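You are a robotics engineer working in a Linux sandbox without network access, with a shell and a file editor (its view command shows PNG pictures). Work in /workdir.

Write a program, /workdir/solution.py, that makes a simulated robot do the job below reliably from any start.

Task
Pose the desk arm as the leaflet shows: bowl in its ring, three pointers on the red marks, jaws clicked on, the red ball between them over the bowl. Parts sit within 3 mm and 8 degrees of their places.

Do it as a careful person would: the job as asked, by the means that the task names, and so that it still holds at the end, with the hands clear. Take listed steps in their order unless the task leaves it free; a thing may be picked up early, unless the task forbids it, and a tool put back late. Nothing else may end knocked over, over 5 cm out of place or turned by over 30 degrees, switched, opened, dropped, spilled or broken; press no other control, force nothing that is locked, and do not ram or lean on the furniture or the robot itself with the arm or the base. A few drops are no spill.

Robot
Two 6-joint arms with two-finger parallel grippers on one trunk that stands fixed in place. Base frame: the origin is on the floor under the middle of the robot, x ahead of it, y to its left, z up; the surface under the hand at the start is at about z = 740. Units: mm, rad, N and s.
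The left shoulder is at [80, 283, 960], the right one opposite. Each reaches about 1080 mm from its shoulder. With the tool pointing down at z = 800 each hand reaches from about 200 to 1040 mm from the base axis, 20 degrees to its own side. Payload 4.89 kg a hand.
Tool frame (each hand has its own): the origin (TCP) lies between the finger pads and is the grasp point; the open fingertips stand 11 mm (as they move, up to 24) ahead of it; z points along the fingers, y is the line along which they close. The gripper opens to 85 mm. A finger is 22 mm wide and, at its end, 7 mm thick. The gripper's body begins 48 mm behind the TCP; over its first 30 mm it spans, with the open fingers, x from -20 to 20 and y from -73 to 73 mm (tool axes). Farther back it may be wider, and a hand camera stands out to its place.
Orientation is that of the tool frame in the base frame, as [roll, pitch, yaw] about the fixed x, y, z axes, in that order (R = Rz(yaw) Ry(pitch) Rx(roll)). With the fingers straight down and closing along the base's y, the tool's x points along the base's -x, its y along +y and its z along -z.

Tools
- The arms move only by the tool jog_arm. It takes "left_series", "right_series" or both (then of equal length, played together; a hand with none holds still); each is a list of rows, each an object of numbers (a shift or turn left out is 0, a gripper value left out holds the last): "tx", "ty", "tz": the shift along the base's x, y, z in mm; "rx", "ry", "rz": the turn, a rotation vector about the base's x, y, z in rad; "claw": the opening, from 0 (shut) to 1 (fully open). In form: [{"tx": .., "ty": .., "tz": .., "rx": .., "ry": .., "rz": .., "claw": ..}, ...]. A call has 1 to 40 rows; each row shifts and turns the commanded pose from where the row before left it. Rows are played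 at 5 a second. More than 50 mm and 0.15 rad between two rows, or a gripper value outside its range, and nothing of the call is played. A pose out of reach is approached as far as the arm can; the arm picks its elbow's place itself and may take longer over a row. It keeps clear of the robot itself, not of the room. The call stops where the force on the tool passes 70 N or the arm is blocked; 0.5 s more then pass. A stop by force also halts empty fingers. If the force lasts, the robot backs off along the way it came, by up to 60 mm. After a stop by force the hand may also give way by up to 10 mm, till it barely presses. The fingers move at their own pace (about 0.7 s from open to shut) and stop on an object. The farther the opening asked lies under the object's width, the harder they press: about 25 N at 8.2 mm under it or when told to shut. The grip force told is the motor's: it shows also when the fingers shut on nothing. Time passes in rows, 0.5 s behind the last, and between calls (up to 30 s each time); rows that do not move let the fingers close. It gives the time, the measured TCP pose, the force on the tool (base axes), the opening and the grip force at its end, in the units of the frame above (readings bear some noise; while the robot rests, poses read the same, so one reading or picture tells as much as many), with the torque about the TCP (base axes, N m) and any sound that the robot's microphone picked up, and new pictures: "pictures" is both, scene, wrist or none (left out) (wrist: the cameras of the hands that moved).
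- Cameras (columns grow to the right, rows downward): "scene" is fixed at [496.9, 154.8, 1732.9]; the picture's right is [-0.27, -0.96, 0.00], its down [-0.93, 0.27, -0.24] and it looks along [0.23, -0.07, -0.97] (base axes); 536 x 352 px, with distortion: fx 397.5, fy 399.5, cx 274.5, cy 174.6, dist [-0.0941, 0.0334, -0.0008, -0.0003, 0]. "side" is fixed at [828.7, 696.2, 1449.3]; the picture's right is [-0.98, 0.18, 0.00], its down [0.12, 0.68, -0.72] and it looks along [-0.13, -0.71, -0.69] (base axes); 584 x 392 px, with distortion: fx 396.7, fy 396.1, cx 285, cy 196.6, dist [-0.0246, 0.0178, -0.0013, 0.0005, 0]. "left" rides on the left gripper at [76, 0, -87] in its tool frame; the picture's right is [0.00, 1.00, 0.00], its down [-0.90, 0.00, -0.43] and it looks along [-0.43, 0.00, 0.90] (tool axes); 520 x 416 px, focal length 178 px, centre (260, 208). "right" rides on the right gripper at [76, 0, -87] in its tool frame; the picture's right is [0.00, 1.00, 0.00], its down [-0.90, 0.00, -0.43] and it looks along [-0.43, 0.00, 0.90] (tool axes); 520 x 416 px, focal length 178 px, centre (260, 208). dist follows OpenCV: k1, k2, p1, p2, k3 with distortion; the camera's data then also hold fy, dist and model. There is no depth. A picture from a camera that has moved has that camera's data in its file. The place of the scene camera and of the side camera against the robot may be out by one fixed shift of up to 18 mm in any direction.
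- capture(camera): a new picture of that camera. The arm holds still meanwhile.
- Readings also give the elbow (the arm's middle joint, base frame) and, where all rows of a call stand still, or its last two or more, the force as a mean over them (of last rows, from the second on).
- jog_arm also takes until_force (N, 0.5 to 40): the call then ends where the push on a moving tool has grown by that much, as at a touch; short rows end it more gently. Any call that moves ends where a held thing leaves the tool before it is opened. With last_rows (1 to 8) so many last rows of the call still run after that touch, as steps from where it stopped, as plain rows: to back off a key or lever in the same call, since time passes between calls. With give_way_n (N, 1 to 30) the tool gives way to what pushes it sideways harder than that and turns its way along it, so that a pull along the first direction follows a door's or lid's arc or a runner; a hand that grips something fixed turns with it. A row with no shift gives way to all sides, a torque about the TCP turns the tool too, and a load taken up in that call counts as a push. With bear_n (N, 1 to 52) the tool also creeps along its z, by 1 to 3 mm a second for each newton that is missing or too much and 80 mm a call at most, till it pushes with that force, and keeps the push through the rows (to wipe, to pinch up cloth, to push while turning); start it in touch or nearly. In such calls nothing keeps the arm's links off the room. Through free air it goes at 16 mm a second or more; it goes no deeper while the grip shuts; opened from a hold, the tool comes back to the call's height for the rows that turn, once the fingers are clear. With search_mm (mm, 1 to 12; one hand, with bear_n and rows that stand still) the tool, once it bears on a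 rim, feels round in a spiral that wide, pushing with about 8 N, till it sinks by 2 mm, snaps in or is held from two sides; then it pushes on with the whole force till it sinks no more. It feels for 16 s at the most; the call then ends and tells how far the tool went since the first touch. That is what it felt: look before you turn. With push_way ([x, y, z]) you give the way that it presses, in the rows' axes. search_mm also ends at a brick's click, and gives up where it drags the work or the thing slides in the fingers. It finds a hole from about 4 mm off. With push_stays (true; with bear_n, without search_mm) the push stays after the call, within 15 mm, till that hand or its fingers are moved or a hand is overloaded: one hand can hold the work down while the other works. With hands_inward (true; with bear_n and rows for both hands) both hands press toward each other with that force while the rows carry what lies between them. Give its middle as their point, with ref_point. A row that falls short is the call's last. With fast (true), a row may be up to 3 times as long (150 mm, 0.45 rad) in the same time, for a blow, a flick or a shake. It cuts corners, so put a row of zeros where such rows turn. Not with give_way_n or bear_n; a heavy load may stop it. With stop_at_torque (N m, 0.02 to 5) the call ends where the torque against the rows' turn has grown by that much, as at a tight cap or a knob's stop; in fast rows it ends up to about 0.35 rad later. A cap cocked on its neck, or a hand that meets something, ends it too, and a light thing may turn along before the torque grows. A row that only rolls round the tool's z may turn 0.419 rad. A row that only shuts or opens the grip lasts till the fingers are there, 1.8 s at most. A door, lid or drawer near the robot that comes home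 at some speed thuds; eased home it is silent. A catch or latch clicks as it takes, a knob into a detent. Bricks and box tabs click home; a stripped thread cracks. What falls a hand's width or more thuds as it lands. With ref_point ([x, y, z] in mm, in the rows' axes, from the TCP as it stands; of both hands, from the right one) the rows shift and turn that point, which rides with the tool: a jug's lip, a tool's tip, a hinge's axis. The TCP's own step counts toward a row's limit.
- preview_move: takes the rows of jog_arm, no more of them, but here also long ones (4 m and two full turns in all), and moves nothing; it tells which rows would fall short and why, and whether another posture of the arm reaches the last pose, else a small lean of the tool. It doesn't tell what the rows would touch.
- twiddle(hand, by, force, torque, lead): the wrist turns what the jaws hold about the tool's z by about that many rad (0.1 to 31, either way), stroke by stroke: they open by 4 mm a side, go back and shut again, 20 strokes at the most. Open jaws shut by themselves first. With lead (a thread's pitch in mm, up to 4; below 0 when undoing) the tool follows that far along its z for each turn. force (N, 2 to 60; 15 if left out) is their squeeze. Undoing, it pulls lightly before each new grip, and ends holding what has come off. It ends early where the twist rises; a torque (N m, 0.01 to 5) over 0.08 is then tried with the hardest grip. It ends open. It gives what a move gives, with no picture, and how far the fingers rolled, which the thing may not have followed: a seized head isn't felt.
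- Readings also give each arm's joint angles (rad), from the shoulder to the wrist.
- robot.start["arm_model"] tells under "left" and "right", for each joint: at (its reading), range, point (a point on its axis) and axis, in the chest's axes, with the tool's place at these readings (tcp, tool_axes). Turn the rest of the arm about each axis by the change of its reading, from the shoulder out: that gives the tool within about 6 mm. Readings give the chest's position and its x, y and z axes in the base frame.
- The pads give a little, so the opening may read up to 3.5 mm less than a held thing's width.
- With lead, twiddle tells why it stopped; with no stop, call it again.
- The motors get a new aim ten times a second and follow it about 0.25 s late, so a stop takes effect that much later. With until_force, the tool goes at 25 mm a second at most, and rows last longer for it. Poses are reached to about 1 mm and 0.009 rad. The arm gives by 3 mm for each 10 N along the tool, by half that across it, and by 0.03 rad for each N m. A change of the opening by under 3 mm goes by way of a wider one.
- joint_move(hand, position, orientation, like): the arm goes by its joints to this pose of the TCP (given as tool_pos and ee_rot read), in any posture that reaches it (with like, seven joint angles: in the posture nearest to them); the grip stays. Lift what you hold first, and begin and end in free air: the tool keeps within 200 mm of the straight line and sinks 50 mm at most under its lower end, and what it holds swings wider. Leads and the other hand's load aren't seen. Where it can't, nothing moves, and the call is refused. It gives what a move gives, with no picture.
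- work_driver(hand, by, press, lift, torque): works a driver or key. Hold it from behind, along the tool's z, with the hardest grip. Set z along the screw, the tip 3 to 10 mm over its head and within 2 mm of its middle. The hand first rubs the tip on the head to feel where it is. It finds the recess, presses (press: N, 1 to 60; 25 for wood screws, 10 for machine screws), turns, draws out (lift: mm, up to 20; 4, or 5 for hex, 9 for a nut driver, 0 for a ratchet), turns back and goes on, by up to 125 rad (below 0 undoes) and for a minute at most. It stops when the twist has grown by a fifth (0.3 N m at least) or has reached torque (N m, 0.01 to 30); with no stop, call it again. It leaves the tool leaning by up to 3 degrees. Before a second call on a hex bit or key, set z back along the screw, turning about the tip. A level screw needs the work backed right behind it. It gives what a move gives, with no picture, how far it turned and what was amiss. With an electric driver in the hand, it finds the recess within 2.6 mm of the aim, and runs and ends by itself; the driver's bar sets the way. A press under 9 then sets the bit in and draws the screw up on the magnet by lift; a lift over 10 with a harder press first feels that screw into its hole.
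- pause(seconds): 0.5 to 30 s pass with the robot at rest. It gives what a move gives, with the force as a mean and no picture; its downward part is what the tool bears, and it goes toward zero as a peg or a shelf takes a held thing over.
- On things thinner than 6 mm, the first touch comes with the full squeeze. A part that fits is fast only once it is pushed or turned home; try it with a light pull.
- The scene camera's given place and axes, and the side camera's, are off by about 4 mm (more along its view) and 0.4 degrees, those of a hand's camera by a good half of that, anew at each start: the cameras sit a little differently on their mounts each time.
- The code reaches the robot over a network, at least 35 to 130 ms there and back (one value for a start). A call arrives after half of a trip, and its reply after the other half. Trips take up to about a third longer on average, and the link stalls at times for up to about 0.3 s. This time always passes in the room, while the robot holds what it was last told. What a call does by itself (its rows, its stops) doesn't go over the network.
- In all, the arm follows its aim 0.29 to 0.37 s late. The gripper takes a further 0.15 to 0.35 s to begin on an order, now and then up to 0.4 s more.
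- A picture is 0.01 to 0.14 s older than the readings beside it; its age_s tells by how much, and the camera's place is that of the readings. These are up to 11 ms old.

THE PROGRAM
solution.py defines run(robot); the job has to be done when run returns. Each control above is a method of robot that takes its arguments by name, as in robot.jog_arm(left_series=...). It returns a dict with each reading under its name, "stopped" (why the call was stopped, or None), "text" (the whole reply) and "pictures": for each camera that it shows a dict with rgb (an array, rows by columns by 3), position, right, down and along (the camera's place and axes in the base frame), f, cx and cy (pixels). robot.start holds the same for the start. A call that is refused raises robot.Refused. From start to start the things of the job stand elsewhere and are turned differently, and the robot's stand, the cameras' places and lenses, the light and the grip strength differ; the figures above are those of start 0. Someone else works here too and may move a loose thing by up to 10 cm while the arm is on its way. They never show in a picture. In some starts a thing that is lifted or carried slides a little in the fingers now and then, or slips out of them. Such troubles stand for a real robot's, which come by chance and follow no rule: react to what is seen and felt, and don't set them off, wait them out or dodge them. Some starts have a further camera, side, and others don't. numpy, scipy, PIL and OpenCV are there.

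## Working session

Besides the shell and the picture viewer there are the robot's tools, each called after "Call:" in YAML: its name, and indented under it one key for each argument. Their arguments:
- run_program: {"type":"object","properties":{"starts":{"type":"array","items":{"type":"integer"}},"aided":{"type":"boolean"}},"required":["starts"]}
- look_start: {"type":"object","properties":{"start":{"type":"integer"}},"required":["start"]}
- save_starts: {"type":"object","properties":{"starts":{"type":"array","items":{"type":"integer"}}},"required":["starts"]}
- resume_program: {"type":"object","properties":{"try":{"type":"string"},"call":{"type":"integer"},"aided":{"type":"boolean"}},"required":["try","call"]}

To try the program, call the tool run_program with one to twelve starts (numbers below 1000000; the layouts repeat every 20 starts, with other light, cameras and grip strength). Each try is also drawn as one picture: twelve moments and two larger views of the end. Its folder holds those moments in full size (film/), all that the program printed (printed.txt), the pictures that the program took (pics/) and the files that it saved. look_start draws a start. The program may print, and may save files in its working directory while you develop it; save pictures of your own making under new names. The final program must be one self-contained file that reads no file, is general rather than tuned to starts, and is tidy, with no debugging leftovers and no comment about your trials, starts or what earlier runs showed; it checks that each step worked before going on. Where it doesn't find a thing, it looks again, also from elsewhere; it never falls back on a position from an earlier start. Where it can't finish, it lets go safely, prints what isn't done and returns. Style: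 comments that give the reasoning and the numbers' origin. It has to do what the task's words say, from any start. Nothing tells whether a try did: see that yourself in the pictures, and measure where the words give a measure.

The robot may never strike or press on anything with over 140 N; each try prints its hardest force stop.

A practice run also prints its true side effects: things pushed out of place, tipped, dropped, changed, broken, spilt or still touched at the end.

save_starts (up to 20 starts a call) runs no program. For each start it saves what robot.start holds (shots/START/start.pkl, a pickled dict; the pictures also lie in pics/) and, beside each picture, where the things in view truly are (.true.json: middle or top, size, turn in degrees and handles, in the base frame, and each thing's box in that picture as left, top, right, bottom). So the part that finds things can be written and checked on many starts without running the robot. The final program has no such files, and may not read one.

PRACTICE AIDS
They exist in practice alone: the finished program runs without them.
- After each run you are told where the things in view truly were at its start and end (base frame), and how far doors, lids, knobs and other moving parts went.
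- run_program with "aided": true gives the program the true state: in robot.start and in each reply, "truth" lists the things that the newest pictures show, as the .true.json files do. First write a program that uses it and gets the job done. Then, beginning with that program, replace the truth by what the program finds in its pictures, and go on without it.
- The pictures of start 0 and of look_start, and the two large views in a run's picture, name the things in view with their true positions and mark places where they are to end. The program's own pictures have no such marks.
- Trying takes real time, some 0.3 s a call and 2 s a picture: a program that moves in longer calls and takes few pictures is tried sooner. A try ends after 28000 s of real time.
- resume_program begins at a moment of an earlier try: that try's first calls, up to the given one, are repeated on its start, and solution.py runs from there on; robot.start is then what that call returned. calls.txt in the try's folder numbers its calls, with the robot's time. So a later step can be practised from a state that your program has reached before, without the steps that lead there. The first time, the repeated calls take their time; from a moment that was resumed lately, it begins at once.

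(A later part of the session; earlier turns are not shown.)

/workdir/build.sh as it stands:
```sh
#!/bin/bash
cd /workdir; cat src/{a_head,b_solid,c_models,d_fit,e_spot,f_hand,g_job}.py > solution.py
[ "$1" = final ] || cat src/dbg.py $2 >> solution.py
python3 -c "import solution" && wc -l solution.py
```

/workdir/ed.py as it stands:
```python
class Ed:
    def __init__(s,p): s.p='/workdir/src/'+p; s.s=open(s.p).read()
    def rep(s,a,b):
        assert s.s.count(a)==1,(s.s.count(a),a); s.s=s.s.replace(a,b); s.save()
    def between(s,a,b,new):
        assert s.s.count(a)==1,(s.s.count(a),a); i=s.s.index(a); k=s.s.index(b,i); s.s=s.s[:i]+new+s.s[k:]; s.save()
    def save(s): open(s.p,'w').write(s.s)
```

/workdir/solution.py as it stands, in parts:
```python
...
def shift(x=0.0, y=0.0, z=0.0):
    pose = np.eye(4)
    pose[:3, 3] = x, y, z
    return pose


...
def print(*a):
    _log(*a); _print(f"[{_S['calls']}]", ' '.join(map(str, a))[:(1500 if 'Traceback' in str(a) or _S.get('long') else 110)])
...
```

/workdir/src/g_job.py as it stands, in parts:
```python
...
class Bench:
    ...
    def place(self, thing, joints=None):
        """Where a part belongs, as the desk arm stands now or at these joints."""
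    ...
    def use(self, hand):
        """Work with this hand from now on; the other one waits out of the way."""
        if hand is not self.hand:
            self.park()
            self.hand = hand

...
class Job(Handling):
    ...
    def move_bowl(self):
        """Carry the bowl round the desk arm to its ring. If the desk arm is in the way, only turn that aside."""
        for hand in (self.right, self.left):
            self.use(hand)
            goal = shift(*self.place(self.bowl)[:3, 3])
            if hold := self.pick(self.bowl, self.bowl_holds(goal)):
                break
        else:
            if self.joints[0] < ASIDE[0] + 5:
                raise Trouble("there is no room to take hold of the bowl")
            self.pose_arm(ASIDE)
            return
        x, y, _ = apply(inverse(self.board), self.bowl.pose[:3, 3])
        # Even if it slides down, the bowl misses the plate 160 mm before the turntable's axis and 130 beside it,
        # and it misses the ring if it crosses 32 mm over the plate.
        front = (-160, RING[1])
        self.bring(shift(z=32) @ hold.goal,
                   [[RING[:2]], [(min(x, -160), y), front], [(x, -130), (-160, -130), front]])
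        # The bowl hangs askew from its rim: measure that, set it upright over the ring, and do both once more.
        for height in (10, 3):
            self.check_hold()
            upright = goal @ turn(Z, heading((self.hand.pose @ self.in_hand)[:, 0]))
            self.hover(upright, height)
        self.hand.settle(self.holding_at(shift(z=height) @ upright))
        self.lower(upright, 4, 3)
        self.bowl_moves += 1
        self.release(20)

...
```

Call:
run_program:
  starts: [601,611,617,621,631,637,602,608,619,613]
  aided: true

```text
start 601: the program ran to its end; ended at 687 s after 422 calls; force stops 0; side effects: none; picture: runs/085_start601/film.png
truly, at the start (base frame, mm): target bowl middle [812.0, -354.0, 778.0], turned 159.0 degrees; red trial ball middle [915.0, 205.0, 758.0], turned 90.0 degrees; orange jaw middle [722.0, 201.0, 748.0], turned 109.0 degrees; white jaw middle [846.0, 198.0, 748.0], turned 137.0 degrees; arm turntable middle [814.0, -155.0, 794.0], turned to -30.0 degrees (shut -60.0, open 75.0); upper arm link middle [851.0, -91.0, 810.0], turned to -0.0 degrees (shut -5.0, open 100.0)
truly, at the end (base frame, mm): target bowl middle [763.0, 37.0, 786.0], turned 159.0 degrees; red trial ball middle [764.0, 37.0, 889.0], turned 105.0 degrees; orange jaw middle [751.0, 15.0, 882.0], turned 135.0 degrees; white jaw middle [785.0, 23.0, 882.0], turned 135.0 degrees
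truly, parts that move: arm turntable turns from -60 (shut) to 75 (open) degrees: -30 at the start, -30.2 to 15.7 on the way, 15 at the end; upper arm link turns from -5 (shut) to 100 (open) degrees: -0 at the start, -0.1 to 44.9 on the way, 44.9 at the end; forearm link turns from -20 (shut) to 90 (open) degrees: 0 at the start, -2.2 to 45.2 on the way, 44.9 at the end
[422] real 614 cpu 74 pics 82

start 611: the program ran to its end; ended at 876 s after 561 calls; force stops 0; side effects: none; picture: runs/085_start611/film.png
truly, at the start (base frame, mm): target bowl middle [820.0, -425.0, 778.0], turned -81.0 degrees; red trial ball middle [915.0, 155.0, 758.0], turned 90.0 degrees; orange jaw middle [652.0, 40.0, 748.0], turned 115.0 degrees; white jaw middle [765.0, 137.0, 748.0], turned 110.0 degrees; arm turntable middle [814.0, -204.0, 794.0], turned to -30.0 degrees (shut -60.0, open 75.0); upper arm link middle [851.0, -141.0, 810.0], turned to -0.0 degrees (shut -5.0, open 100.0); forearm link middle [892.0, -71.0, 809.0], turned to 0.0 degrees (shut -20.0, open 90.0); green trial ball middle [915.0, 205.0, 758.0], turned 90.0 degrees; yellow trial ball middle [915.0, 105.0, 758.0], turned 90.0 degrees; green bus lead middle [803.0, 451.0, 743.0]
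truly, at the end (base frame, mm): target bowl middle [764.0, -12.0, 786.0], turned -80.0 degrees; red trial ball middle [763.0, -13.0, 889.0], turned 106.0 degrees; orange jaw middle [751.0, -36.0, 881.0], turned 136.0 degrees; white jaw middle [785.0, -27.0, 881.0], turned 135.0 degrees
truly, parts that move: arm turntable turns from -60 (shut) to 75 (open) degrees: -30 at the start, -30.3 to 15.5 on the way, 15.1 at the end; upper arm link turns from -5 (shut) to 100 (open) degrees: -0 at the start, -0.1 to 46.2 on the way, 45.2 at the end; forearm link turns from -20 (shut) to 90 (open) degrees: 0 at the start, -1.2 to 45.8 on the way, 45.5 at the end
[160] Trouble: the hold on the forearm has twisted
[561] real 692 cpu 87 pics 103

start 617: the program ran to its end; ended at 901 s after 567 calls; force stops 0; side effects: none; picture: runs/085_start617/film.png
truly, at the start (base frame, mm): target bowl middle [833.0, -326.0, 778.0], turned -110.0 degrees; red trial ball middle [915.0, 205.0, 758.0], turned 90.0 degrees; orange jaw middle [773.0, 174.0, 748.0], turned 100.0 degrees; white jaw middle [831.0, 186.0, 748.0], turned 109.0 degrees; arm turntable middle [814.0, -155.0, 794.0], turned to -30.0 degrees (shut -60.0, open 75.0); upper arm link middle [851.0, -91.0, 810.0], turned to -0.0 degrees (shut -5.0, open 100.0); forearm link middle [892.0, -21.0, 809.0], turned to 0.0 degrees (shut -20.0, open 90.0); yellow trial ball middle [915.0, 155.0, 758.0], turned 90.0 degrees; green trial ball middle [915.0, 255.0, 758.0], turned 90.0 degrees
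truly, at the end (base frame, mm): target bowl middle [765.0, 38.0, 786.0], turned -108.0 degrees; red trial ball middle [765.0, 37.0, 889.0], turned 104.0 degrees; orange jaw middle [752.0, 15.0, 881.0], turned 135.0 degrees; white jaw middle [786.0, 23.0, 881.0], turned 135.0 degrees
truly, parts that move: arm turntable turns from -60 (shut) to 75 (open) degrees: -30 at the start, -30.4 to 16 on the way, 14.6 at the end; upper arm link turns from -5 (shut) to 100 (open) degrees: -0 at the start, -0 to 46.4 on the way, 44.9 at the end; forearm link turns from -20 (shut) to 90 (open) degrees: 0 at the start, -2.6 to 45.3 on the way, 45 at the end
[218] Trouble: the hold on the forearm has twisted
[567] real 751 cpu 83 pics 102

start 621: the program ran to its end; ended at 840 s after 537 calls; force stops 0; side effects: none; picture: runs/085_start621/film.png
truly, at the start (base frame, mm): target bowl middle [812.0, -354.0, 778.0], turned 159.0 degrees; red trial ball middle [915.0, 205.0, 758.0], turned 90.0 degrees; orange jaw middle [722.0, 201.0, 748.0], turned 109.0 degrees; white jaw middle [846.0, 198.0, 748.0], turned 137.0 degrees; arm turntable middle [814.0, -155.0, 794.0], turned to -30.0 degrees (shut -60.0, open 75.0); upper arm link middle [851.0, -91.0, 810.0], turned to -0.0 degrees (shut -5.0, open 100.0); green bus lead middle [803.0, 500.0, 743.0]
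truly, at the end (base frame, mm): target bowl middle [764.0, 38.0, 786.0], turned 166.0 degrees; red trial ball middle [763.0, 37.0, 889.0], turned 107.0 degrees; orange jaw middle [751.0, 15.0, 882.0], turned 136.0 degrees; white jaw middle [785.0, 23.0, 882.0], turned 135.0 degrees
truly, parts that move: arm turntable turns from -60 (shut) to 75 (open) degrees: -30 at the start, -30.6 to 16.3 on the way, 15.1 at the end; upper arm link turns from -5 (shut) to 100 (open) degrees: -0 at the start, -0.1 to 46.7 on the way, 44.9 at the end; forearm link turns from -20 (shut) to 90 (open) degrees: 0 at the start, -2.5 to 45.6 on the way, 45 at the end
[70] Trouble: the right hand ended 79 mm from its aim: stopped in row 14 (right hand): the held thing left the tool
[537] real 674 cpu 89 pics 99

start 631: the program ran to its end; ended at 706 s after 455 calls; force stops 0; side effects: none; picture: runs/085_start631/film.png
truly, at the start (base frame, mm): target bowl middle [820.0, -425.0, 778.0], turned -81.0 degrees; red trial ball middle [915.0, 155.0, 758.0], turned 90.0 degrees; orange jaw middle [652.0, 40.0, 748.0], turned 115.0 degrees; white jaw middle [765.0, 137.0, 748.0], turned 110.0 degrees; arm turntable middle [814.0, -204.0, 794.0], turned to -30.0 degrees (shut -60.0, open 75.0); green trial ball middle [915.0, 205.0, 758.0], turned 90.0 degrees; green bus lead middle [803.0, 451.0, 743.0]; upper arm link middle [851.0, -141.0, 810.0], turned to -0.0 degrees (shut -5.0, open 100.0); green bus plug middle [904.0, 424.0, 747.0], turned -90.0 degrees; yellow trial ball middle [915.0, 105.0, 758.0], turned 90.0 degrees; green bus plug middle [904.0, 476.0, 747.0], turned -90.0 degrees; forearm link middle [892.0, -71.0, 809.0], turned to 0.0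 degrees (shut -20.0, open 90.0); white bus lead middle [803.0, 581.0, 743.0]; white bus plug middle [904.0, 554.0, 747.0], turned -90.0 degrees
truly, at the end (base frame, mm): target bowl middle [764.0, -12.0, 786.0], turned -81.0 degrees; red trial ball middle [764.0, -12.0, 888.0], turned 105.0 degrees; orange jaw middle [751.0, -35.0, 881.0], turned 135.0 degrees; white jaw middle [786.0, -27.0, 881.0], turned 134.0 degrees
truly, parts that move: arm turntable turns from -60 (shut) to 75 (open) degrees: -30 at the start, -30.4 to 15.8 on the way, 15 at the end; upper arm link turns from -5 (shut) to 100 (open) degrees: -0 at the start, -0.1 to 45.7 on the way, 44.8 at the end; forearm link turns from -20 (shut) to 90 (open) degrees: 0 at the start, -2.1 to 46.1 on the way, 45.3 at the end
[455] real 594 cpu 83 pics 88

start 637: the program ran to its end; ended at 873 s after 552 calls; force stops 0; side effects: none; picture: runs/085_start637/film.png
truly, at the start (base frame, mm): target bowl middle [833.0, -326.0, 778.0], turned -110.0 degrees; red trial ball middle [915.0, 205.0, 758.0], turned 90.0 degrees; orange jaw middle [773.0, 174.0, 748.0], turned 100.0 degrees; white jaw middle [831.0, 186.0, 748.0], turned 109.0 degrees; arm turntable middle [814.0, -155.0, 794.0], turned to -30.0 degrees (shut -60.0, open 75.0); upper arm link middle [851.0, -91.0, 810.0], turned to -0.0 degrees (shut -5.0, open 100.0); green bus lead middle [803.0, 500.0, 743.0]
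truly, at the end (base frame, mm): target bowl middle [765.0, 37.0, 786.0], turned -114.0 degrees; red trial ball middle [763.0, 36.0, 890.0], turned 105.0 degrees; orange jaw middle [751.0, 14.0, 883.0], turned 135.0 degrees; white jaw middle [785.0, 22.0, 883.0], turned 135.0 degrees
truly, parts that move: arm turntable turns from -60 (shut) to 75 (open) degrees: -30 at the start, -30.3 to 15.7 on the way, 15.2 at the end; upper arm link turns from -5 (shut) to 100 (open) degrees: -0 at the start, -0.1 to 46 on the way, 45.5 at the end; forearm link turns from -20 (shut) to 90 (open) degrees: 0 at the start, -1.8 to 45.4 on the way, 45.4 at the end
[552] real 763 cpu 90 pics 111

start 602: the program ran to its end; ended at 818 s after 529 calls; force stops 0; side effects: none; picture: runs/085_start602/film.png
truly, at the start (base frame, mm): target bowl middle [745.0, -269.0, 778.0], turned 94.0 degrees; red trial ball middle [915.0, 305.0, 758.0], turned 90.0 degrees; orange jaw middle [637.0, 216.0, 748.0], turned 111.0 degrees; white jaw middle [837.0, 308.0, 748.0], turned 104.0 degrees; arm turntable middle [814.0, -54.0, 794.0], turned to -30.0 degrees (shut -60.0, open 75.0); upper arm link middle [851.0, 9.0, 810.0], turned to -0.0 degrees (shut -5.0, open 100.0); green bus lead middle [803.0, 601.0, 743.0]; forearm link middle [892.0, 79.0, 809.0], turned to 0.0 degrees (shut -20.0, open 90.0); green trial ball middle [915.0, 355.0, 758.0], turned 90.0 degrees
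truly, at the end (base frame, mm): target bowl middle [763.0, 138.0, 786.0], turned 90.0 degrees; red trial ball middle [763.0, 137.0, 888.0], turned 105.0 degrees; orange jaw middle [751.0, 115.0, 881.0], turned 135.0 degrees; white jaw middle [785.0, 123.0, 881.0], turned 135.0 degrees
truly, parts that move: arm turntable turns from -60 (shut) to 75 (open) degrees: -30 at the start, -30.1 to 15.6 on the way, 14.9 at the end; upper arm link turns from -5 (shut) to 100 (open) degrees: -0 at the start, -0 to 46.1 on the way, 44.9 at the end; forearm link turns from -20 (shut) to 90 (open) degrees: 0 at the start, -1.4 to 45.4 on the way, 45.3 at the end
[529] real 641 cpu 76 pics 97

start 608: the program ran to its end; ended at 797 s after 483 calls; force stops 0; side effects: none; picture: runs/085_start608/film.png
truly, at the start (base frame, mm): target bowl middle [948.0, -307.0, 778.0], turned -84.0 degrees; red trial ball middle [915.0, 305.0, 758.0], turned 90.0 degrees; orange jaw middle [696.0, 262.0, 748.0], turned 137.0 degrees; white jaw middle [806.0, 295.0, 748.0], turned 121.0 degrees; arm turntable middle [814.0, -55.0, 794.0], turned to -30.0 degrees (shut -60.0, open 75.0); upper arm link middle [851.0, 9.0, 810.0], turned to -0.0 degrees (shut -5.0, open 100.0); green trial ball middle [915.0, 355.0, 758.0], turned 90.0 degrees; yellow trial ball middle [915.0, 255.0, 758.0], turned 90.0 degrees
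truly, at the end (base frame, mm): target bowl middle [764.0, 137.0, 786.0], turned -90.0 degrees; red trial ball middle [763.0, 137.0, 889.0], turned 105.0 degrees; orange jaw middle [751.0, 115.0, 881.0], turned 135.0 degrees; white jaw middle [784.0, 123.0, 881.0], turned 136.0 degrees
truly, parts that move: arm turntable turns from -60 (shut) to 75 (open) degrees: -30 at the start, -30.3 to 15.5 on the way, 15.2 at the end; upper arm link turns from -5 (shut) to 100 (open) degrees: -0 at the start, -0.1 to 46.4 on the way, 44.8 at the end; forearm link turns from -20 (shut) to 90 (open) degrees: 0 at the start, -1 to 45.4 on the way, 45.1 at the end
[483] real 677 cpu 73 pics 89

start 619: the program ran to its end; ended at 629 s after 395 calls; force stops 0; side effects: none; picture: runs/085_start619/film.png
truly, at the start (base frame, mm): target bowl middle [817.0, -335.0, 778.0], turned 128.0 degrees; red trial ball middle [915.0, 255.0, 758.0], turned 90.0 degrees; orange jaw middle [753.0, 250.0, 748.0], turned 128.0 degrees; white jaw middle [847.0, 221.0, 748.0], turned 130.0 degrees; arm turntable middle [814.0, -105.0, 794.0], turned to -30.0 degrees (shut -60.0, open 75.0); upper arm link middle [851.0, -41.0, 810.0], turned to -0.0 degrees (shut -5.0, open 100.0); forearm link middle [892.0, 29.0, 809.0], turned to 0.0 degrees (shut -20.0, open 90.0); green trial ball middle [915.0, 305.0, 758.0], turned 90.0 degrees; yellow trial ball middle [915.0, 205.0, 758.0], turned 90.0 degrees
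truly, at the end (base frame, mm): target bowl middle [765.0, 87.0, 786.0], turned 128.0 degrees; red trial ball middle [764.0, 87.0, 889.0], turned 105.0 degrees; orange jaw middle [752.0, 64.0, 882.0], turned 135.0 degrees; white jaw middle [785.0, 73.0, 882.0], turned 135.0 degrees
truly, parts that move: arm turntable turns from -60 (shut) to 75 (open) degrees: -30 at the start, -30.3 to 15.4 on the way, 15 at the end; upper arm link turns from -5 (shut) to 100 (open) degrees: -0 at the start, -0 to 45.2 on the way, 45.1 at the end; forearm link turns from -20 (shut) to 90 (open) degrees: 0 at the start, -0.8 to 45.8 on the way, 45.4 at the end
[395] real 513 cpu 68 pics 74

start 613: the program ran to its end; ended at 678 s after 397 calls; force stops 0; side effects: none; picture: runs/085_start613/film.png
truly, at the start (base frame, mm): target bowl middle [644.0, -292.0, 778.0], turned -140.0 degrees; red trial ball middle [815.0, 255.0, 758.0], turned 90.0 degrees; orange jaw middle [541.0, 183.0, 748.0], turned 113.0 degrees; white jaw middle [678.0, 226.0, 748.0], turned 151.0 degrees; arm turntable middle [714.0, -105.0, 794.0], turned to -30.0 degrees (shut -60.0, open 75.0); upper arm link middle [751.0, -41.0, 810.0], turned to -0.0 degrees (shut -5.0, open 100.0); forearm link middle [792.0, 29.0, 809.0], turned to 0.0 degrees (shut -20.0, open 90.0); green bus lead middle [703.0, 550.0, 743.0]; green trial ball middle [815.0, 305.0, 758.0], turned 90.0 degrees
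truly, at the end (base frame, mm): target bowl middle [663.0, 87.0, 786.0], turned -141.0 degrees; red trial ball middle [664.0, 87.0, 890.0], turned 105.0 degrees; orange jaw middle [652.0, 65.0, 882.0], turned 135.0 degrees; white jaw middle [686.0, 73.0, 882.0], turned 135.0 degrees
truly, parts that move: arm turntable turns from -60 (shut) to 75 (open) degrees: -30 at the start, -30.1 to 15.7 on the way, 14.8 at the end; upper arm link turns from -5 (shut) to 100 (open) degrees: -0 at the start, -0 to 45.7 on the way, 45.1 at the end; forearm link turns from -20 (shut) to 90 (open) degrees: 0 at the start, -1 to 45.2 on the way, 45.1 at the end
[397] real 544 cpu 67 pics 81
```

```bash
cd /workdir; python3 - <<'E'
import glob,re
import numpy as np
num=lambda s:[float(x) for x in re.findall(r'-?\d+\.?\d*(?:e-?\d+)?',s)]
for f in sorted(glob.glob('runs/085*/log.txt')):
    steps=[];snap=False;out=[];bowl=[]
    for l in open(f).read().splitlines():
        b=l.split('] ',1)[1] if '] ' in l else ''
        if b.startswith('check_hold'): steps=[]; snap=False
        if re.match(r' +\[',b) and len(num(b))==6: steps.append(num(b))
        if 'snap' in b: snap=True
        if b.startswith('lower') and steps:
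            s=np.array(steps); steps=[]; out.append(f"{'OK' if snap else 'MISS'} {s[-1,:3].round(1)} Fzmax {s[s[:,2]>4,5].max():.1f}")
        if 'examine bowl True' in b and '| rel' in b:
            r=num(b.split('| rel')[1].split('|')[0])
            if np.hypot(*r[:2])<8: bowl.append(round(float(np.linalg.norm(r[:3])),1))
    print(f[5:17],out,bowl)
E
./build.sh final; awk 'length>120' solution.py | wc -l; diff old/final_2.py solution.py
```

```text
085_start601 ['OK [-0.4  0.3 -1.3] Fzmax 2.0', 'OK [ 0.1  0.5 -0.9] Fzmax 1.0'] [0.8, 0.4, 0.4]
085_start602 ['OK [-0.6 -0.2 -1.5] Fzmax 1.2', 'OK [-0.4 -0.5 -2. ] Fzmax 1.0'] [1.9, 1.9, 1.1, 0.6, 0.3]
085_start608 ['OK [-0.1  0.8 -2.7] Fzmax 1.5', 'OK [ 0.  -1.3 -1.3] Fzmax 0.7'] [2.1, 0.8, 0.8, 0.9]
085_start611 ['OK [-0.5 -0.7 -1.9] Fzmax 0.5', 'OK [-0.4 -0.9 -1.6] Fzmax 0.4'] [0.7, 0.8, 0.5]
085_start613 ['OK [-0.5 -0.4 -0.8] Fzmax 0.4', 'OK [-0.5 -0.2 -0.8] Fzmax 1.1'] [0.4, 0.8, 0.8]
085_start617 ['OK [ 0.1 -0.4 -1.4] Fzmax 2.4', 'OK [-0.1 -0.3 -1. ] Fzmax 0.9'] [1.9, 1.7, 1.8, 1.7, 1.9]
085_start619 ['OK [-0.3 -0.5 -3.3] Fzmax 1.5', 'OK [-1.1 -1.4 -1.7] Fzmax 0.8'] [1.1, 1.9, 1.5]
085_start621 ['OK [-0.1 -1.2 -2.3] Fzmax 2.1', 'OK [ 0.1  1.2 -0.5] Fzmax 1.0'] [1.3, 1.7, 1.7]
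085_start631 ['OK [-1.3 -0.2 -1.5] Fzmax 0.3', 'OK [ 1.5 -0.3 -2.2] Fzmax 1.6'] [1.0, 1.0, 1.4]
085_start637 ['OK [-0.7  0.3 -0.5] Fzmax 0.8', 'OK [ 0.  -1.4 -2. ] Fzmax 0.8'] [2.3, 1.7, 1.8, 1.5, 1.4]
1405 solution.py
0
830c830,831
<         If the arm is not near where it should be, search for it link by link."""
---
>         If the arm is not near where it should be, search for it link by link. That takes two views:
>         a single one shows so few of its edges that a wrong pose can fit them."""
839c840
<         if share < GOOD_FIT or np.abs(joints - self.joints).max() > 4:
---
>         if len(views) > 1 and (share < GOOD_FIT or np.abs(joints - self.joints).max() > 4):
1060,1061c1061,1062
<         The hand steers over the pose. Below the height `guided` it yields to sideways push instead,
<         at the 0.15 mm a newton by which the robot gives; such a push would jam the part on its guide.
---
>         The hand yields to sideways push, at the 0.15 mm a newton by which the robot gives; such a push
>         would jam the part on its guide. Above the height `guided` it also steers over the pose.
1070c1071
<             aside = 0.4 * miss[:2] if -miss[2] > guided else 0.15 * push[:2]
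---
>             aside = 0.15 * push[:2] + 0.4 * miss[:2] * (-miss[2] > guided)
1174a1176
>         self.bowl_moves = 0        # how often the bowl has been set into its ring
1177c1179,1180
<         """Well within the task's 3 mm, and level: on the ring's edge it would lean by more than 3 degrees."""
---
>         """Well within the task's 3 mm, and level: on the ring's edge it would lean by more than 3 degrees.
>         While the desk arm is still low the bowl is easily taken again, so the first two tries must do better."""
1179c1182,1183
<         return gap(self.bowl.pose, self.place(self.bowl))[0] < 2.2 and angle_between(self.bowl.pose[:3, 2], Z) < 3
---
>         limit = 1.5 if self.bowl_moves < 3 and self.joints[1] < MARKS[1] / 2 else 2.2
>         return gap(self.bowl.pose, self.place(self.bowl))[0] < limit and angle_between(self.bowl.pose[:3, 2], Z) < 3
1205a1210
>         self.bowl_moves += 1
1322,1323c1327,1329
<         # If it misses the post, measure again; after that try a little to each side.
<         for offset in ((0, 0), (0, 0), (0.8, 0), (-0.8, 0), (0, 0.8), (0, -0.8)):
---
>         # One picture tells the jaw's place lengthwise only to 2 mm or so, and the hole's lead-in takes up 1.5.
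>         # Pressed, the post yields outward, which mends an aim too far out; so after a miss go outward first.
>         for outward in (0.8, 2.3, 3.8, -0.7):
1325,1327c1331,1335
<             seat = self.place(jaw) @ shift(*offset)
<             self.hover(seat, 15)
<             self.lower(seat, 3.5, 3.5, guided=8)
---
>             # The post may lean, and the hole has to meet its top, 11 mm up.
>             seat = shift(z=-11) @ self.place(jaw) @ shift(outward, 0, 11)
>             self.hover(seat, 17)
>             # A rough entry presses the forearm down by up to 6 mm, so the snap may come well under the seat.
>             self.lower(seat, 9, 3.5, guided=8)
1332,1333c1340,1343
<             self.hand.move(shift(z=18) @ self.hand.pose, step=3)
<             self.read_joints([self.hand.look()])
---
>             self.hand.move(moved_to(self.hand.pose, self.holding_at(seat)[:3, 3] + 20 * Z), step=3)
>             # From here the fingers may hide too much of the desk arm; then its last measure has to do.
>             with contextlib.suppress(Trouble):
>                 self.read_joints([self.hand.look()])
```

```bash
cd /workdir && python3 - <<'E'
from ed import Ed
e=Ed('g_job.py')
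e.rep('''        for hand in (self.right, self.left):
            self.use(hand)
            goal = shift(*self.place(self.bowl)[:3, 3])
''','''        # A near miss comes of measuring the hold, which will err alike again; so aim off by half of it.
        miss = (self.bowl.pose - self.place(self.bowl))[:3, 3] * (1, 1, 0)
        allowance = miss / 2 * (np.linalg.norm(miss) < 3)
        for hand in (self.right, self.left):
            self.use(hand)
            goal = shift(*self.place(self.bowl)[:3, 3] - allowance)
''')
E
./build.sh final; awk 'length>120' solution.py | wc -l; cp solution.py old/final_3.py; cp -r src old/src_020; grep -n "print(" solution.py
```

```text
1408 solution.py
0
1391:                print("Trouble:", trouble)
1404:        print("Not done:", name)
1408:        print("Not done: draw the hand away;", trouble)
```

Call:
run_program:
  starts: [3000,3001,3002,3003,3004,3005,3006,3007,3008,3009]

```text
start 3000: the program ran to its end; ended at 693 s after 408 calls; force stops 0; side effects: none; picture: runs/086_start3000/film.png
truly, at the start (base frame, mm): target bowl middle [839.0, -170.0, 778.0], turned 149.0 degrees; red trial ball middle [865.0, 305.0, 758.0], turned 90.0 degrees; orange jaw middle [722.0, 279.0, 748.0], turned 89.0 degrees; white jaw middle [804.0, 280.0, 748.0], turned 107.0 degrees; green trial ball middle [865.0, 355.0, 758.0], turned 90.0 degrees; green bus lead middle [753.0, 600.0, 743.0]; green bus plug middle [854.0, 574.0, 747.0], turned -90.0 degrees; yellow trial ball middle [865.0, 255.0, 758.0], turned 90.0 degrees; green bus plug middle [854.0, 626.0, 747.0], turned -90.0 degrees; arm turntable middle [764.0, -55.0, 794.0], turned to -30.0 degrees (shut -60.0, open 75.0); upper arm link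 middle [801.0, 9.0, 810.0], turned to -0.0 degrees (shut -5.0, open 100.0); leaflet middle [1004.0, 229.0, 873.0], turned -87.0 degrees; white bus lead middle [753.0, 730.0, 743.0]; white bus plug middle [854.0, 704.0, 747.0], turned -90.0 degrees; forearm link middle [842.0, 79.0, 809.0], turned to 0.0 degrees (shut -20.0, open 90.0); white bus plug middle [854.0, 756.0, 747.0], turned -90.0 degrees
truly, at the end (base frame, mm): target bowl middle [714.0, 137.0, 786.0], turned 146.0 degrees; red trial ball middle [714.0, 136.0, 891.0], turned 106.0 degrees; orange jaw middle [701.0, 114.0, 883.0], turned 135.0 degrees; white jaw middle [735.0, 122.0, 883.0], turned 135.0 degrees
truly, parts that move: arm turntable turns from -60 (shut) to 75 (open) degrees: -30 at the start, -30.3 to 15.2 on the way, 15.1 at the end; upper arm link turns from -5 (shut) to 100 (open) degrees: -0 at the start, -0 to 45.4 on the way, 45.4 at the end; forearm link turns from -20 (shut) to 90 (open) degrees: 0 at the start, -1.8 to 45 on the way, 45 at the end

start 3001: the program ran to its end; ended at 775 s after 500 calls; force stops 0; side effects: none; picture: runs/086_start3001/film.png
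truly, at the start (base frame, mm): target bowl middle [812.0, -354.0, 778.0], turned 159.0 degrees; red trial ball middle [915.0, 205.0, 758.0], turned 90.0 degrees; orange jaw middle [722.0, 201.0, 748.0], turned 109.0 degrees; white jaw middle [846.0, 198.0, 748.0], turned 137.0 degrees; arm turntable middle [814.0, -155.0, 794.0], turned to -30.0 degrees (shut -60.0, open 75.0); green bus lead middle [803.0, 500.0, 743.0]; upper arm link middle [851.0, -91.0, 810.0], turned to -0.0 degrees (shut -5.0, open 100.0); green bus plug middle [904.0, 474.0, 747.0], turned -90.0 degrees; green trial ball middle [915.0, 255.0, 758.0], turned 90.0 degrees; green bus plug middle [904.0, 526.0, 747.0], turned -90.0 degrees; white bus lead middle [803.0, 630.0, 743.0]; forearm link middle [892.0, -21.0, 809.0], turned to 0.0 degrees (shut -20.0, open 90.0); white bus plug middle [904.0, 604.0, 747.0], turned -90.0 degrees
truly, at the end (base frame, mm): target bowl middle [764.0, 37.0, 786.0], turned 161.0 degrees; red trial ball middle [764.0, 37.0, 889.0], turned 103.0 degrees; orange jaw middle [752.0, 15.0, 881.0], turned 135.0 degrees; white jaw middle [785.0, 23.0, 881.0], turned 136.0 degrees
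truly, parts that move: arm turntable turns from -60 (shut) to 75 (open) degrees: -30 at the start, -30.3 to 15.5 on the way, 15 at the end; upper arm link turns from -5 (shut) to 100 (open) degrees: -0 at the start, -0.1 to 46 on the way, 45 at the end; forearm link turns from -20 (shut) to 90 (open) degrees: 0 at the start, -2.6 to 46.5 on the way, 45.4 at the end
Trouble: the hold on the forearm has twisted

start 3002: the program ran to its end; ended at 747 s after 467 calls; force stops 0; side effects: none; picture: runs/086_start3002/film.png
truly, at the start (base frame, mm): target bowl middle [745.0, -269.0, 778.0], turned 94.0 degrees; red trial ball middle [915.0, 305.0, 758.0], turned 90.0 degrees; orange jaw middle [637.0, 216.0, 748.0], turned 111.0 degrees; white jaw middle [837.0, 308.0, 748.0], turned 104.0 degrees; arm turntable middle [814.0, -55.0, 794.0], turned to -30.0 degrees (shut -60.0, open 75.0); upper arm link middle [851.0, 9.0, 810.0], turned to -0.0 degrees (shut -5.0, open 100.0); green trial ball middle [915.0, 355.0, 758.0], turned 90.0 degrees; yellow trial ball middle [915.0, 255.0, 758.0], turned 90.0 degrees
truly, at the end (base frame, mm): target bowl middle [763.0, 138.0, 786.0], turned 91.0 degrees; red trial ball middle [765.0, 138.0, 889.0], turned 105.0 degrees; orange jaw middle [752.0, 115.0, 882.0], turned 135.0 degrees; white jaw middle [786.0, 123.0, 882.0], turned 134.0 degrees
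truly, parts that move: arm turntable turns from -60 (shut) to 75 (open) degrees: -30 at the start, -30.1 to 16.6 on the way, 14.8 at the end; upper arm link turns from -5 (shut) to 100 (open) degrees: -0 at the start, -0 to 45 on the way, 44.9 at the end; forearm link turns from -20 (shut) to 90 (open) degrees: 0 at the start, -1 to 45.9 on the way, 44.9 at the end

start 3003: the program ran to its end; ended at 747 s after 470 calls; force stops 0; side effects: none; picture: runs/086_start3003/film.png
truly, at the start (base frame, mm): target bowl middle [841.0, -268.0, 778.0], turned 21.0 degrees; red trial ball middle [865.0, 255.0, 758.0], turned 90.0 degrees; orange jaw middle [605.0, 205.0, 748.0], turned 143.0 degrees; white jaw middle [791.0, 236.0, 748.0], turned -108.0 degrees; green bus lead middle [753.0, 550.0, 743.0]; green trial ball middle [865.0, 305.0, 758.0], turned 90.0 degrees; arm turntable middle [764.0, -105.0, 794.0], turned to -30.0 degrees (shut -60.0, open 75.0); green bus plug middle [854.0, 524.0, 747.0], turned -90.0 degrees; yellow trial ball middle [865.0, 205.0, 758.0], turned 90.0 degrees; upper arm link middle [801.0, -41.0, 810.0], turned to -0.0 degrees (shut -5.0, open 100.0); green bus plug middle [854.0, 576.0, 747.0], turned -90.0 degrees; white bus lead middle [753.0, 680.0, 743.0]; forearm link middle [842.0, 29.0, 809.0], turned to 0.0 degrees (shut -20.0, open 90.0); white bus plug middle [854.0, 654.0, 747.0], turned -90.0 degrees
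truly, at the end (base frame, mm): target bowl middle [713.0, 87.0, 786.0], turned 21.0 degrees; red trial ball middle [714.0, 87.0, 889.0], turned 105.0 degrees; orange jaw middle [702.0, 64.0, 881.0], turned 135.0 degrees; white jaw middle [735.0, 73.0, 881.0], turned 135.0 degrees
truly, parts that move: arm turntable turns from -60 (shut) to 75 (open) degrees: -30 at the start, -30.3 to 15.8 on the way, 14.9 at the end; upper arm link turns from -5 (shut) to 100 (open) degrees: -0 at the start, -0 to 47.4 on the way, 45.2 at the end; forearm link turns from -20 (shut) to 90 (open) degrees: 0 at the start, -0.9 to 45.7 on the way, 45.5 at the end

start 3004: the program ran to its end; ended at 965 s after 571 calls; force stops 0; side effects: none; picture: runs/086_start3004/film.png
truly, at the start (base frame, mm): target bowl middle [687.0, -308.0, 778.0], turned 62.0 degrees; red trial ball middle [815.0, 205.0, 758.0], turned 90.0 degrees; orange jaw middle [634.0, 174.0, 748.0], turned 106.0 degrees; white jaw middle [744.0, 190.0, 748.0], turned 126.0 degrees; arm turntable middle [714.0, -155.0, 794.0], turned to -30.0 degrees (shut -60.0, open 75.0); upper arm link middle [751.0, -91.0, 810.0], turned to -0.0 degrees (shut -5.0, open 100.0); green bus lead middle [703.0, 500.0, 743.0]; forearm link middle [792.0, -21.0, 809.0], turned to 0.0 degrees (shut -20.0, open 90.0); green trial ball middle [815.0, 255.0, 758.0], turned 90.0 degrees; green bus plug middle [804.0, 474.0, 747.0], turned -90.0 degrees; yellow trial ball middle [815.0, 155.0, 758.0], turned 90.0 degrees; green bus plug middle [804.0, 526.0, 747.0], turned -90.0 degrees; white bus lead middle [703.0, 630.0, 743.0]; white bus plug middle [804.0, 604.0, 747.0], turned -90.0 degrees
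truly, at the end (base frame, mm): target bowl middle [664.0, 38.0, 786.0], turned 64.0 degrees; red trial ball middle [664.0, 37.0, 888.0], turned 105.0 degrees; orange jaw middle [652.0, 15.0, 881.0], turned 135.0 degrees; white jaw middle [686.0, 23.0, 881.0], turned 135.0 degrees
truly, parts that move: arm turntable turns from -60 (shut) to 75 (open) degrees: -30 at the start, -30.4 to 15.5 on the way, 14.9 at the end; upper arm link turns from -5 (shut) to 100 (open) degrees: -0 at the start, -0 to 45.1 on the way, 44.8 at the end; forearm link turns from -20 (shut) to 90 (open) degrees: 0 at the start, -1.9 to 45.6 on the way, 45.1 at the end
Trouble: the bowl is no longer where it was seen
Trouble: the left hand ended 142 mm from its aim: stopped in row 3 (left hand): the held thing left the tool; the commanded pose is now the measured one

start 3005: the program ran to its end; ended at 763 s after 449 calls; force stops 0; side effects: none; picture: runs/086_start3005/film.png
truly, at the start (base frame, mm): target bowl middle [658.0, -248.0, 778.0], turned 80.0 degrees; red trial ball middle [765.0, 305.0, 758.0], turned 90.0 degrees; orange jaw middle [604.0, 312.0, 748.0], turned 111.0 degrees; white jaw middle [683.0, 260.0, 748.0], turned 122.0 degrees; arm turntable middle [664.0, -54.0, 794.0], turned to -30.0 degrees (shut -60.0, open 75.0); upper arm link middle [701.0, 9.0, 810.0], turned to -0.0 degrees (shut -5.0, open 100.0); forearm link middle [742.0, 79.0, 809.0], turned to 0.0 degrees (shut -20.0, open 90.0); green trial ball middle [765.0, 355.0, 758.0], turned 90.0 degrees; yellow trial ball middle [765.0, 255.0, 758.0], turned 90.0 degrees
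truly, at the end (base frame, mm): target bowl middle [613.0, 137.0, 786.0], turned 84.0 degrees; red trial ball middle [615.0, 137.0, 891.0], turned 105.0 degrees; orange jaw middle [602.0, 115.0, 883.0], turned 134.0 degrees; white jaw middle [636.0, 123.0, 883.0], turned 135.0 degrees; green bus lead middle [653.0, 601.0, 743.0]
truly, parts that move: arm turntable turns from -60 (shut) to 75 (open) degrees: -30 at the start, -30.3 to 15.6 on the way, 14.9 at the end; upper arm link turns from -5 (shut) to 100 (open) degrees: -0 at the start, -0 to 45.4 on the way, 45.4 at the end; forearm link turns from -20 (shut) to 90 (open) degrees: 0 at the start, -1.5 to 45 on the way, 44.8 at the end

start 3006: the program ran to its end; ended at 730 s after 475 calls; force stops 0; side effects: none; picture: runs/086_start3006/film.png
truly, at the start (base frame, mm): target bowl middle [677.0, -368.0, 778.0], turned 133.0 degrees; red trial ball middle [815.0, 155.0, 758.0], turned 90.0 degrees; orange jaw middle [610.0, 126.0, 748.0], turned 127.0 degrees; white jaw middle [709.0, 144.0, 748.0], turned 115.0 degrees; arm turntable middle [714.0, -204.0, 794.0], turned to -30.0 degrees (shut -60.0, open 75.0); upper arm link middle [751.0, -141.0, 810.0], turned to -0.0 degrees (shut -5.0, open 100.0); forearm link middle [792.0, -71.0, 809.0], turned to 0.0 degrees (shut -20.0, open 90.0); green trial ball middle [815.0, 205.0, 758.0], turned 90.0 degrees; green bus lead middle [703.0, 451.0, 743.0]; yellow trial ball middle [815.0, 105.0, 758.0], turned 90.0 degrees; green bus plug middle [804.0, 424.0, 747.0], turned -90.0 degrees
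truly, at the end (base frame, mm): target bowl middle [664.0, -12.0, 786.0], turned 136.0 degrees; red trial ball middle [663.0, -13.0, 889.0], turned 105.0 degrees; orange jaw middle [651.0, -36.0, 881.0], turned 136.0 degrees; white jaw middle [685.0, -27.0, 881.0], turned 135.0 degrees
truly, parts that move: arm turntable turns from -60 (shut) to 75 (open) degrees: -30 at the start, -30.3 to 15.5 on the way, 15.2 at the end; upper arm link turns from -5 (shut) to 100 (open) degrees: -0 at the start, -0.1 to 47.3 on the way, 45.2 at the end; forearm link turns from -20 (shut) to 90 (open) degrees: 0 at the start, -2 to 45.7 on the way, 45.6 at the end
Trouble: the hold on the forearm has twisted

start 3007: the program ran to its end; ended at 768 s after 447 calls; force stops 0; side effects: none; picture: runs/086_start3007/film.png
truly, at the start (base frame, mm): target bowl middle [720.0, -208.0, 778.0], turned 168.0 degrees; red trial ball middle [765.0, 355.0, 758.0], turned 90.0 degrees; orange jaw middle [536.0, 304.0, 748.0], turned 122.0 degrees; white jaw middle [655.0, 357.0, 748.0], turned 112.0 degrees; arm turntable middle [664.0, -5.0, 794.0], turned to -30.0 degrees (shut -60.0, open 75.0); green trial ball middle [765.0, 405.0, 758.0], turned 90.0 degrees; yellow trial ball middle [765.0, 305.0, 758.0], turned 90.0 degrees; upper arm link middle [701.0, 59.0, 810.0], turned to -0.0 degrees (shut -5.0, open 100.0); forearm link middle [742.0, 129.0, 809.0], turned to 0.0 degrees (shut -20.0, open 90.0); green bus lead middle [653.0, 650.0, 743.0]; green bus plug middle [754.0, 624.0, 747.0], turned -90.0 degrees; leaflet middle [959.0, 293.0, 873.0], turned -96.0 degrees; green bus plug middle [754.0, 676.0, 747.0], turned -90.0 degrees
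truly, at the end (base frame, mm): target bowl middle [615.0, 188.0, 786.0], turned 168.0 degrees; red trial ball middle [613.0, 187.0, 890.0], turned 107.0 degrees; orange jaw middle [601.0, 164.0, 883.0], turned 135.0 degrees; white jaw middle [635.0, 172.0, 883.0], turned 135.0 degrees; green bus lead middle [653.0, 650.0, 743.0]
truly, parts that move: arm turntable turns from -60 (shut) to 75 (open) degrees: -30 at the start, -30.7 to 15.2 on the way, 15.2 at the end; upper arm link turns from -5 (shut) to 100 (open) degrees: -0 at the start, -0 to 45.1 on the way, 45.1 at the end; forearm link turns from -20 (shut) to 90 (open) degrees: 0 at the start, -1.2 to 44.7 on the way, 44.6 at the end

start 3008: the program ran to its end; ended at 1068 s after 670 calls; force stops 0; side effects: none; picture: runs/086_start3008/film.png
truly, at the start (base frame, mm): target bowl middle [948.0, -307.0, 778.0], turned -84.0 degrees; red trial ball middle [915.0, 305.0, 758.0], turned 90.0 degrees; orange jaw middle [696.0, 262.0, 748.0], turned 137.0 degrees; white jaw middle [806.0, 295.0, 748.0], turned 121.0 degrees; arm turntable middle [814.0, -55.0, 794.0], turned to -30.0 degrees (shut -60.0, open 75.0); upper arm link middle [851.0, 9.0, 810.0], turned to -0.0 degrees (shut -5.0, open 100.0)
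truly, at the end (base frame, mm): target bowl middle [764.0, 138.0, 786.0], turned -90.0 degrees; red trial ball middle [764.0, 137.0, 890.0], turned 105.0 degrees; orange jaw middle [751.0, 115.0, 882.0], turned 135.0 degrees; white jaw middle [785.0, 123.0, 882.0], turned 135.0 degrees
truly, parts that move: arm turntable turns from -60 (shut) to 75 (open) degrees: -30 at the start, -30.5 to 15.4 on the way, 15 at the end; upper arm link turns from -5 (shut) to 100 (open) degrees: -0 at the start, -0 to 45.1 on the way, 45 at the end; forearm link turns from -20 (shut) to 90 (open) degrees: 0 at the start, -1.5 to 45.5 on the way, 44.8 at the end
Trouble: the left hand ended 184 mm from its aim: stopped in row 1 (left hand): the held thing left the tool; the commanded pose is now the measured one

start 3009: the program ran to its end; ended at 665 s after 384 calls; force stops 0; side effects: none; picture: runs/086_start3009/film.png
truly, at the start (base frame, mm): target bowl middle [718.0, -199.0, 778.0], turned -103.0 degrees; red trial ball middle [815.0, 355.0, 758.0], turned 90.0 degrees; orange jaw middle [659.0, 362.0, 748.0], turned 105.0 degrees; white jaw middle [743.0, 327.0, 748.0], turned 108.0 degrees; arm turntable middle [714.0, -5.0, 794.0], turned to -30.0 degrees (shut -60.0, open 75.0); upper arm link middle [751.0, 59.0, 810.0], turned to -0.0 degrees (shut -5.0, open 100.0); forearm link middle [792.0, 129.0, 809.0], turned to 0.0 degrees (shut -20.0, open 90.0); green trial ball middle [815.0, 405.0, 758.0], turned 90.0 degrees; green bus lead middle [703.0, 650.0, 743.0]; yellow trial ball middle [815.0, 305.0, 758.0], turned 90.0 degrees; green bus plug middle [804.0, 624.0, 747.0], turned -90.0 degrees; green bus plug middle [804.0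, 676.0, 747.0], turned -90.0 degrees
truly, at the end (base frame, mm): target bowl middle [664.0, 187.0, 786.0], turned -102.0 degrees; red trial ball middle [664.0, 187.0, 890.0], turned 103.0 degrees; orange jaw middle [652.0, 164.0, 883.0], turned 135.0 degrees; white jaw middle [686.0, 172.0, 883.0], turned 135.0 degrees
truly, parts that move: arm turntable turns from -60 (shut) to 75 (open) degrees: -30 at the start, -30.5 to 15.3 on the way, 14.9 at the end; upper arm link turns from -5 (shut) to 100 (open) degrees: -0 at the start, -0.1 to 45.3 on the way, 45.3 at the end; forearm link turns from -20 (shut) to 90 (open) degrees: 0 at the start, -1.4 to 45.4 on the way, 45 at the end
Trouble: the bowl is no longer where it was seen
```

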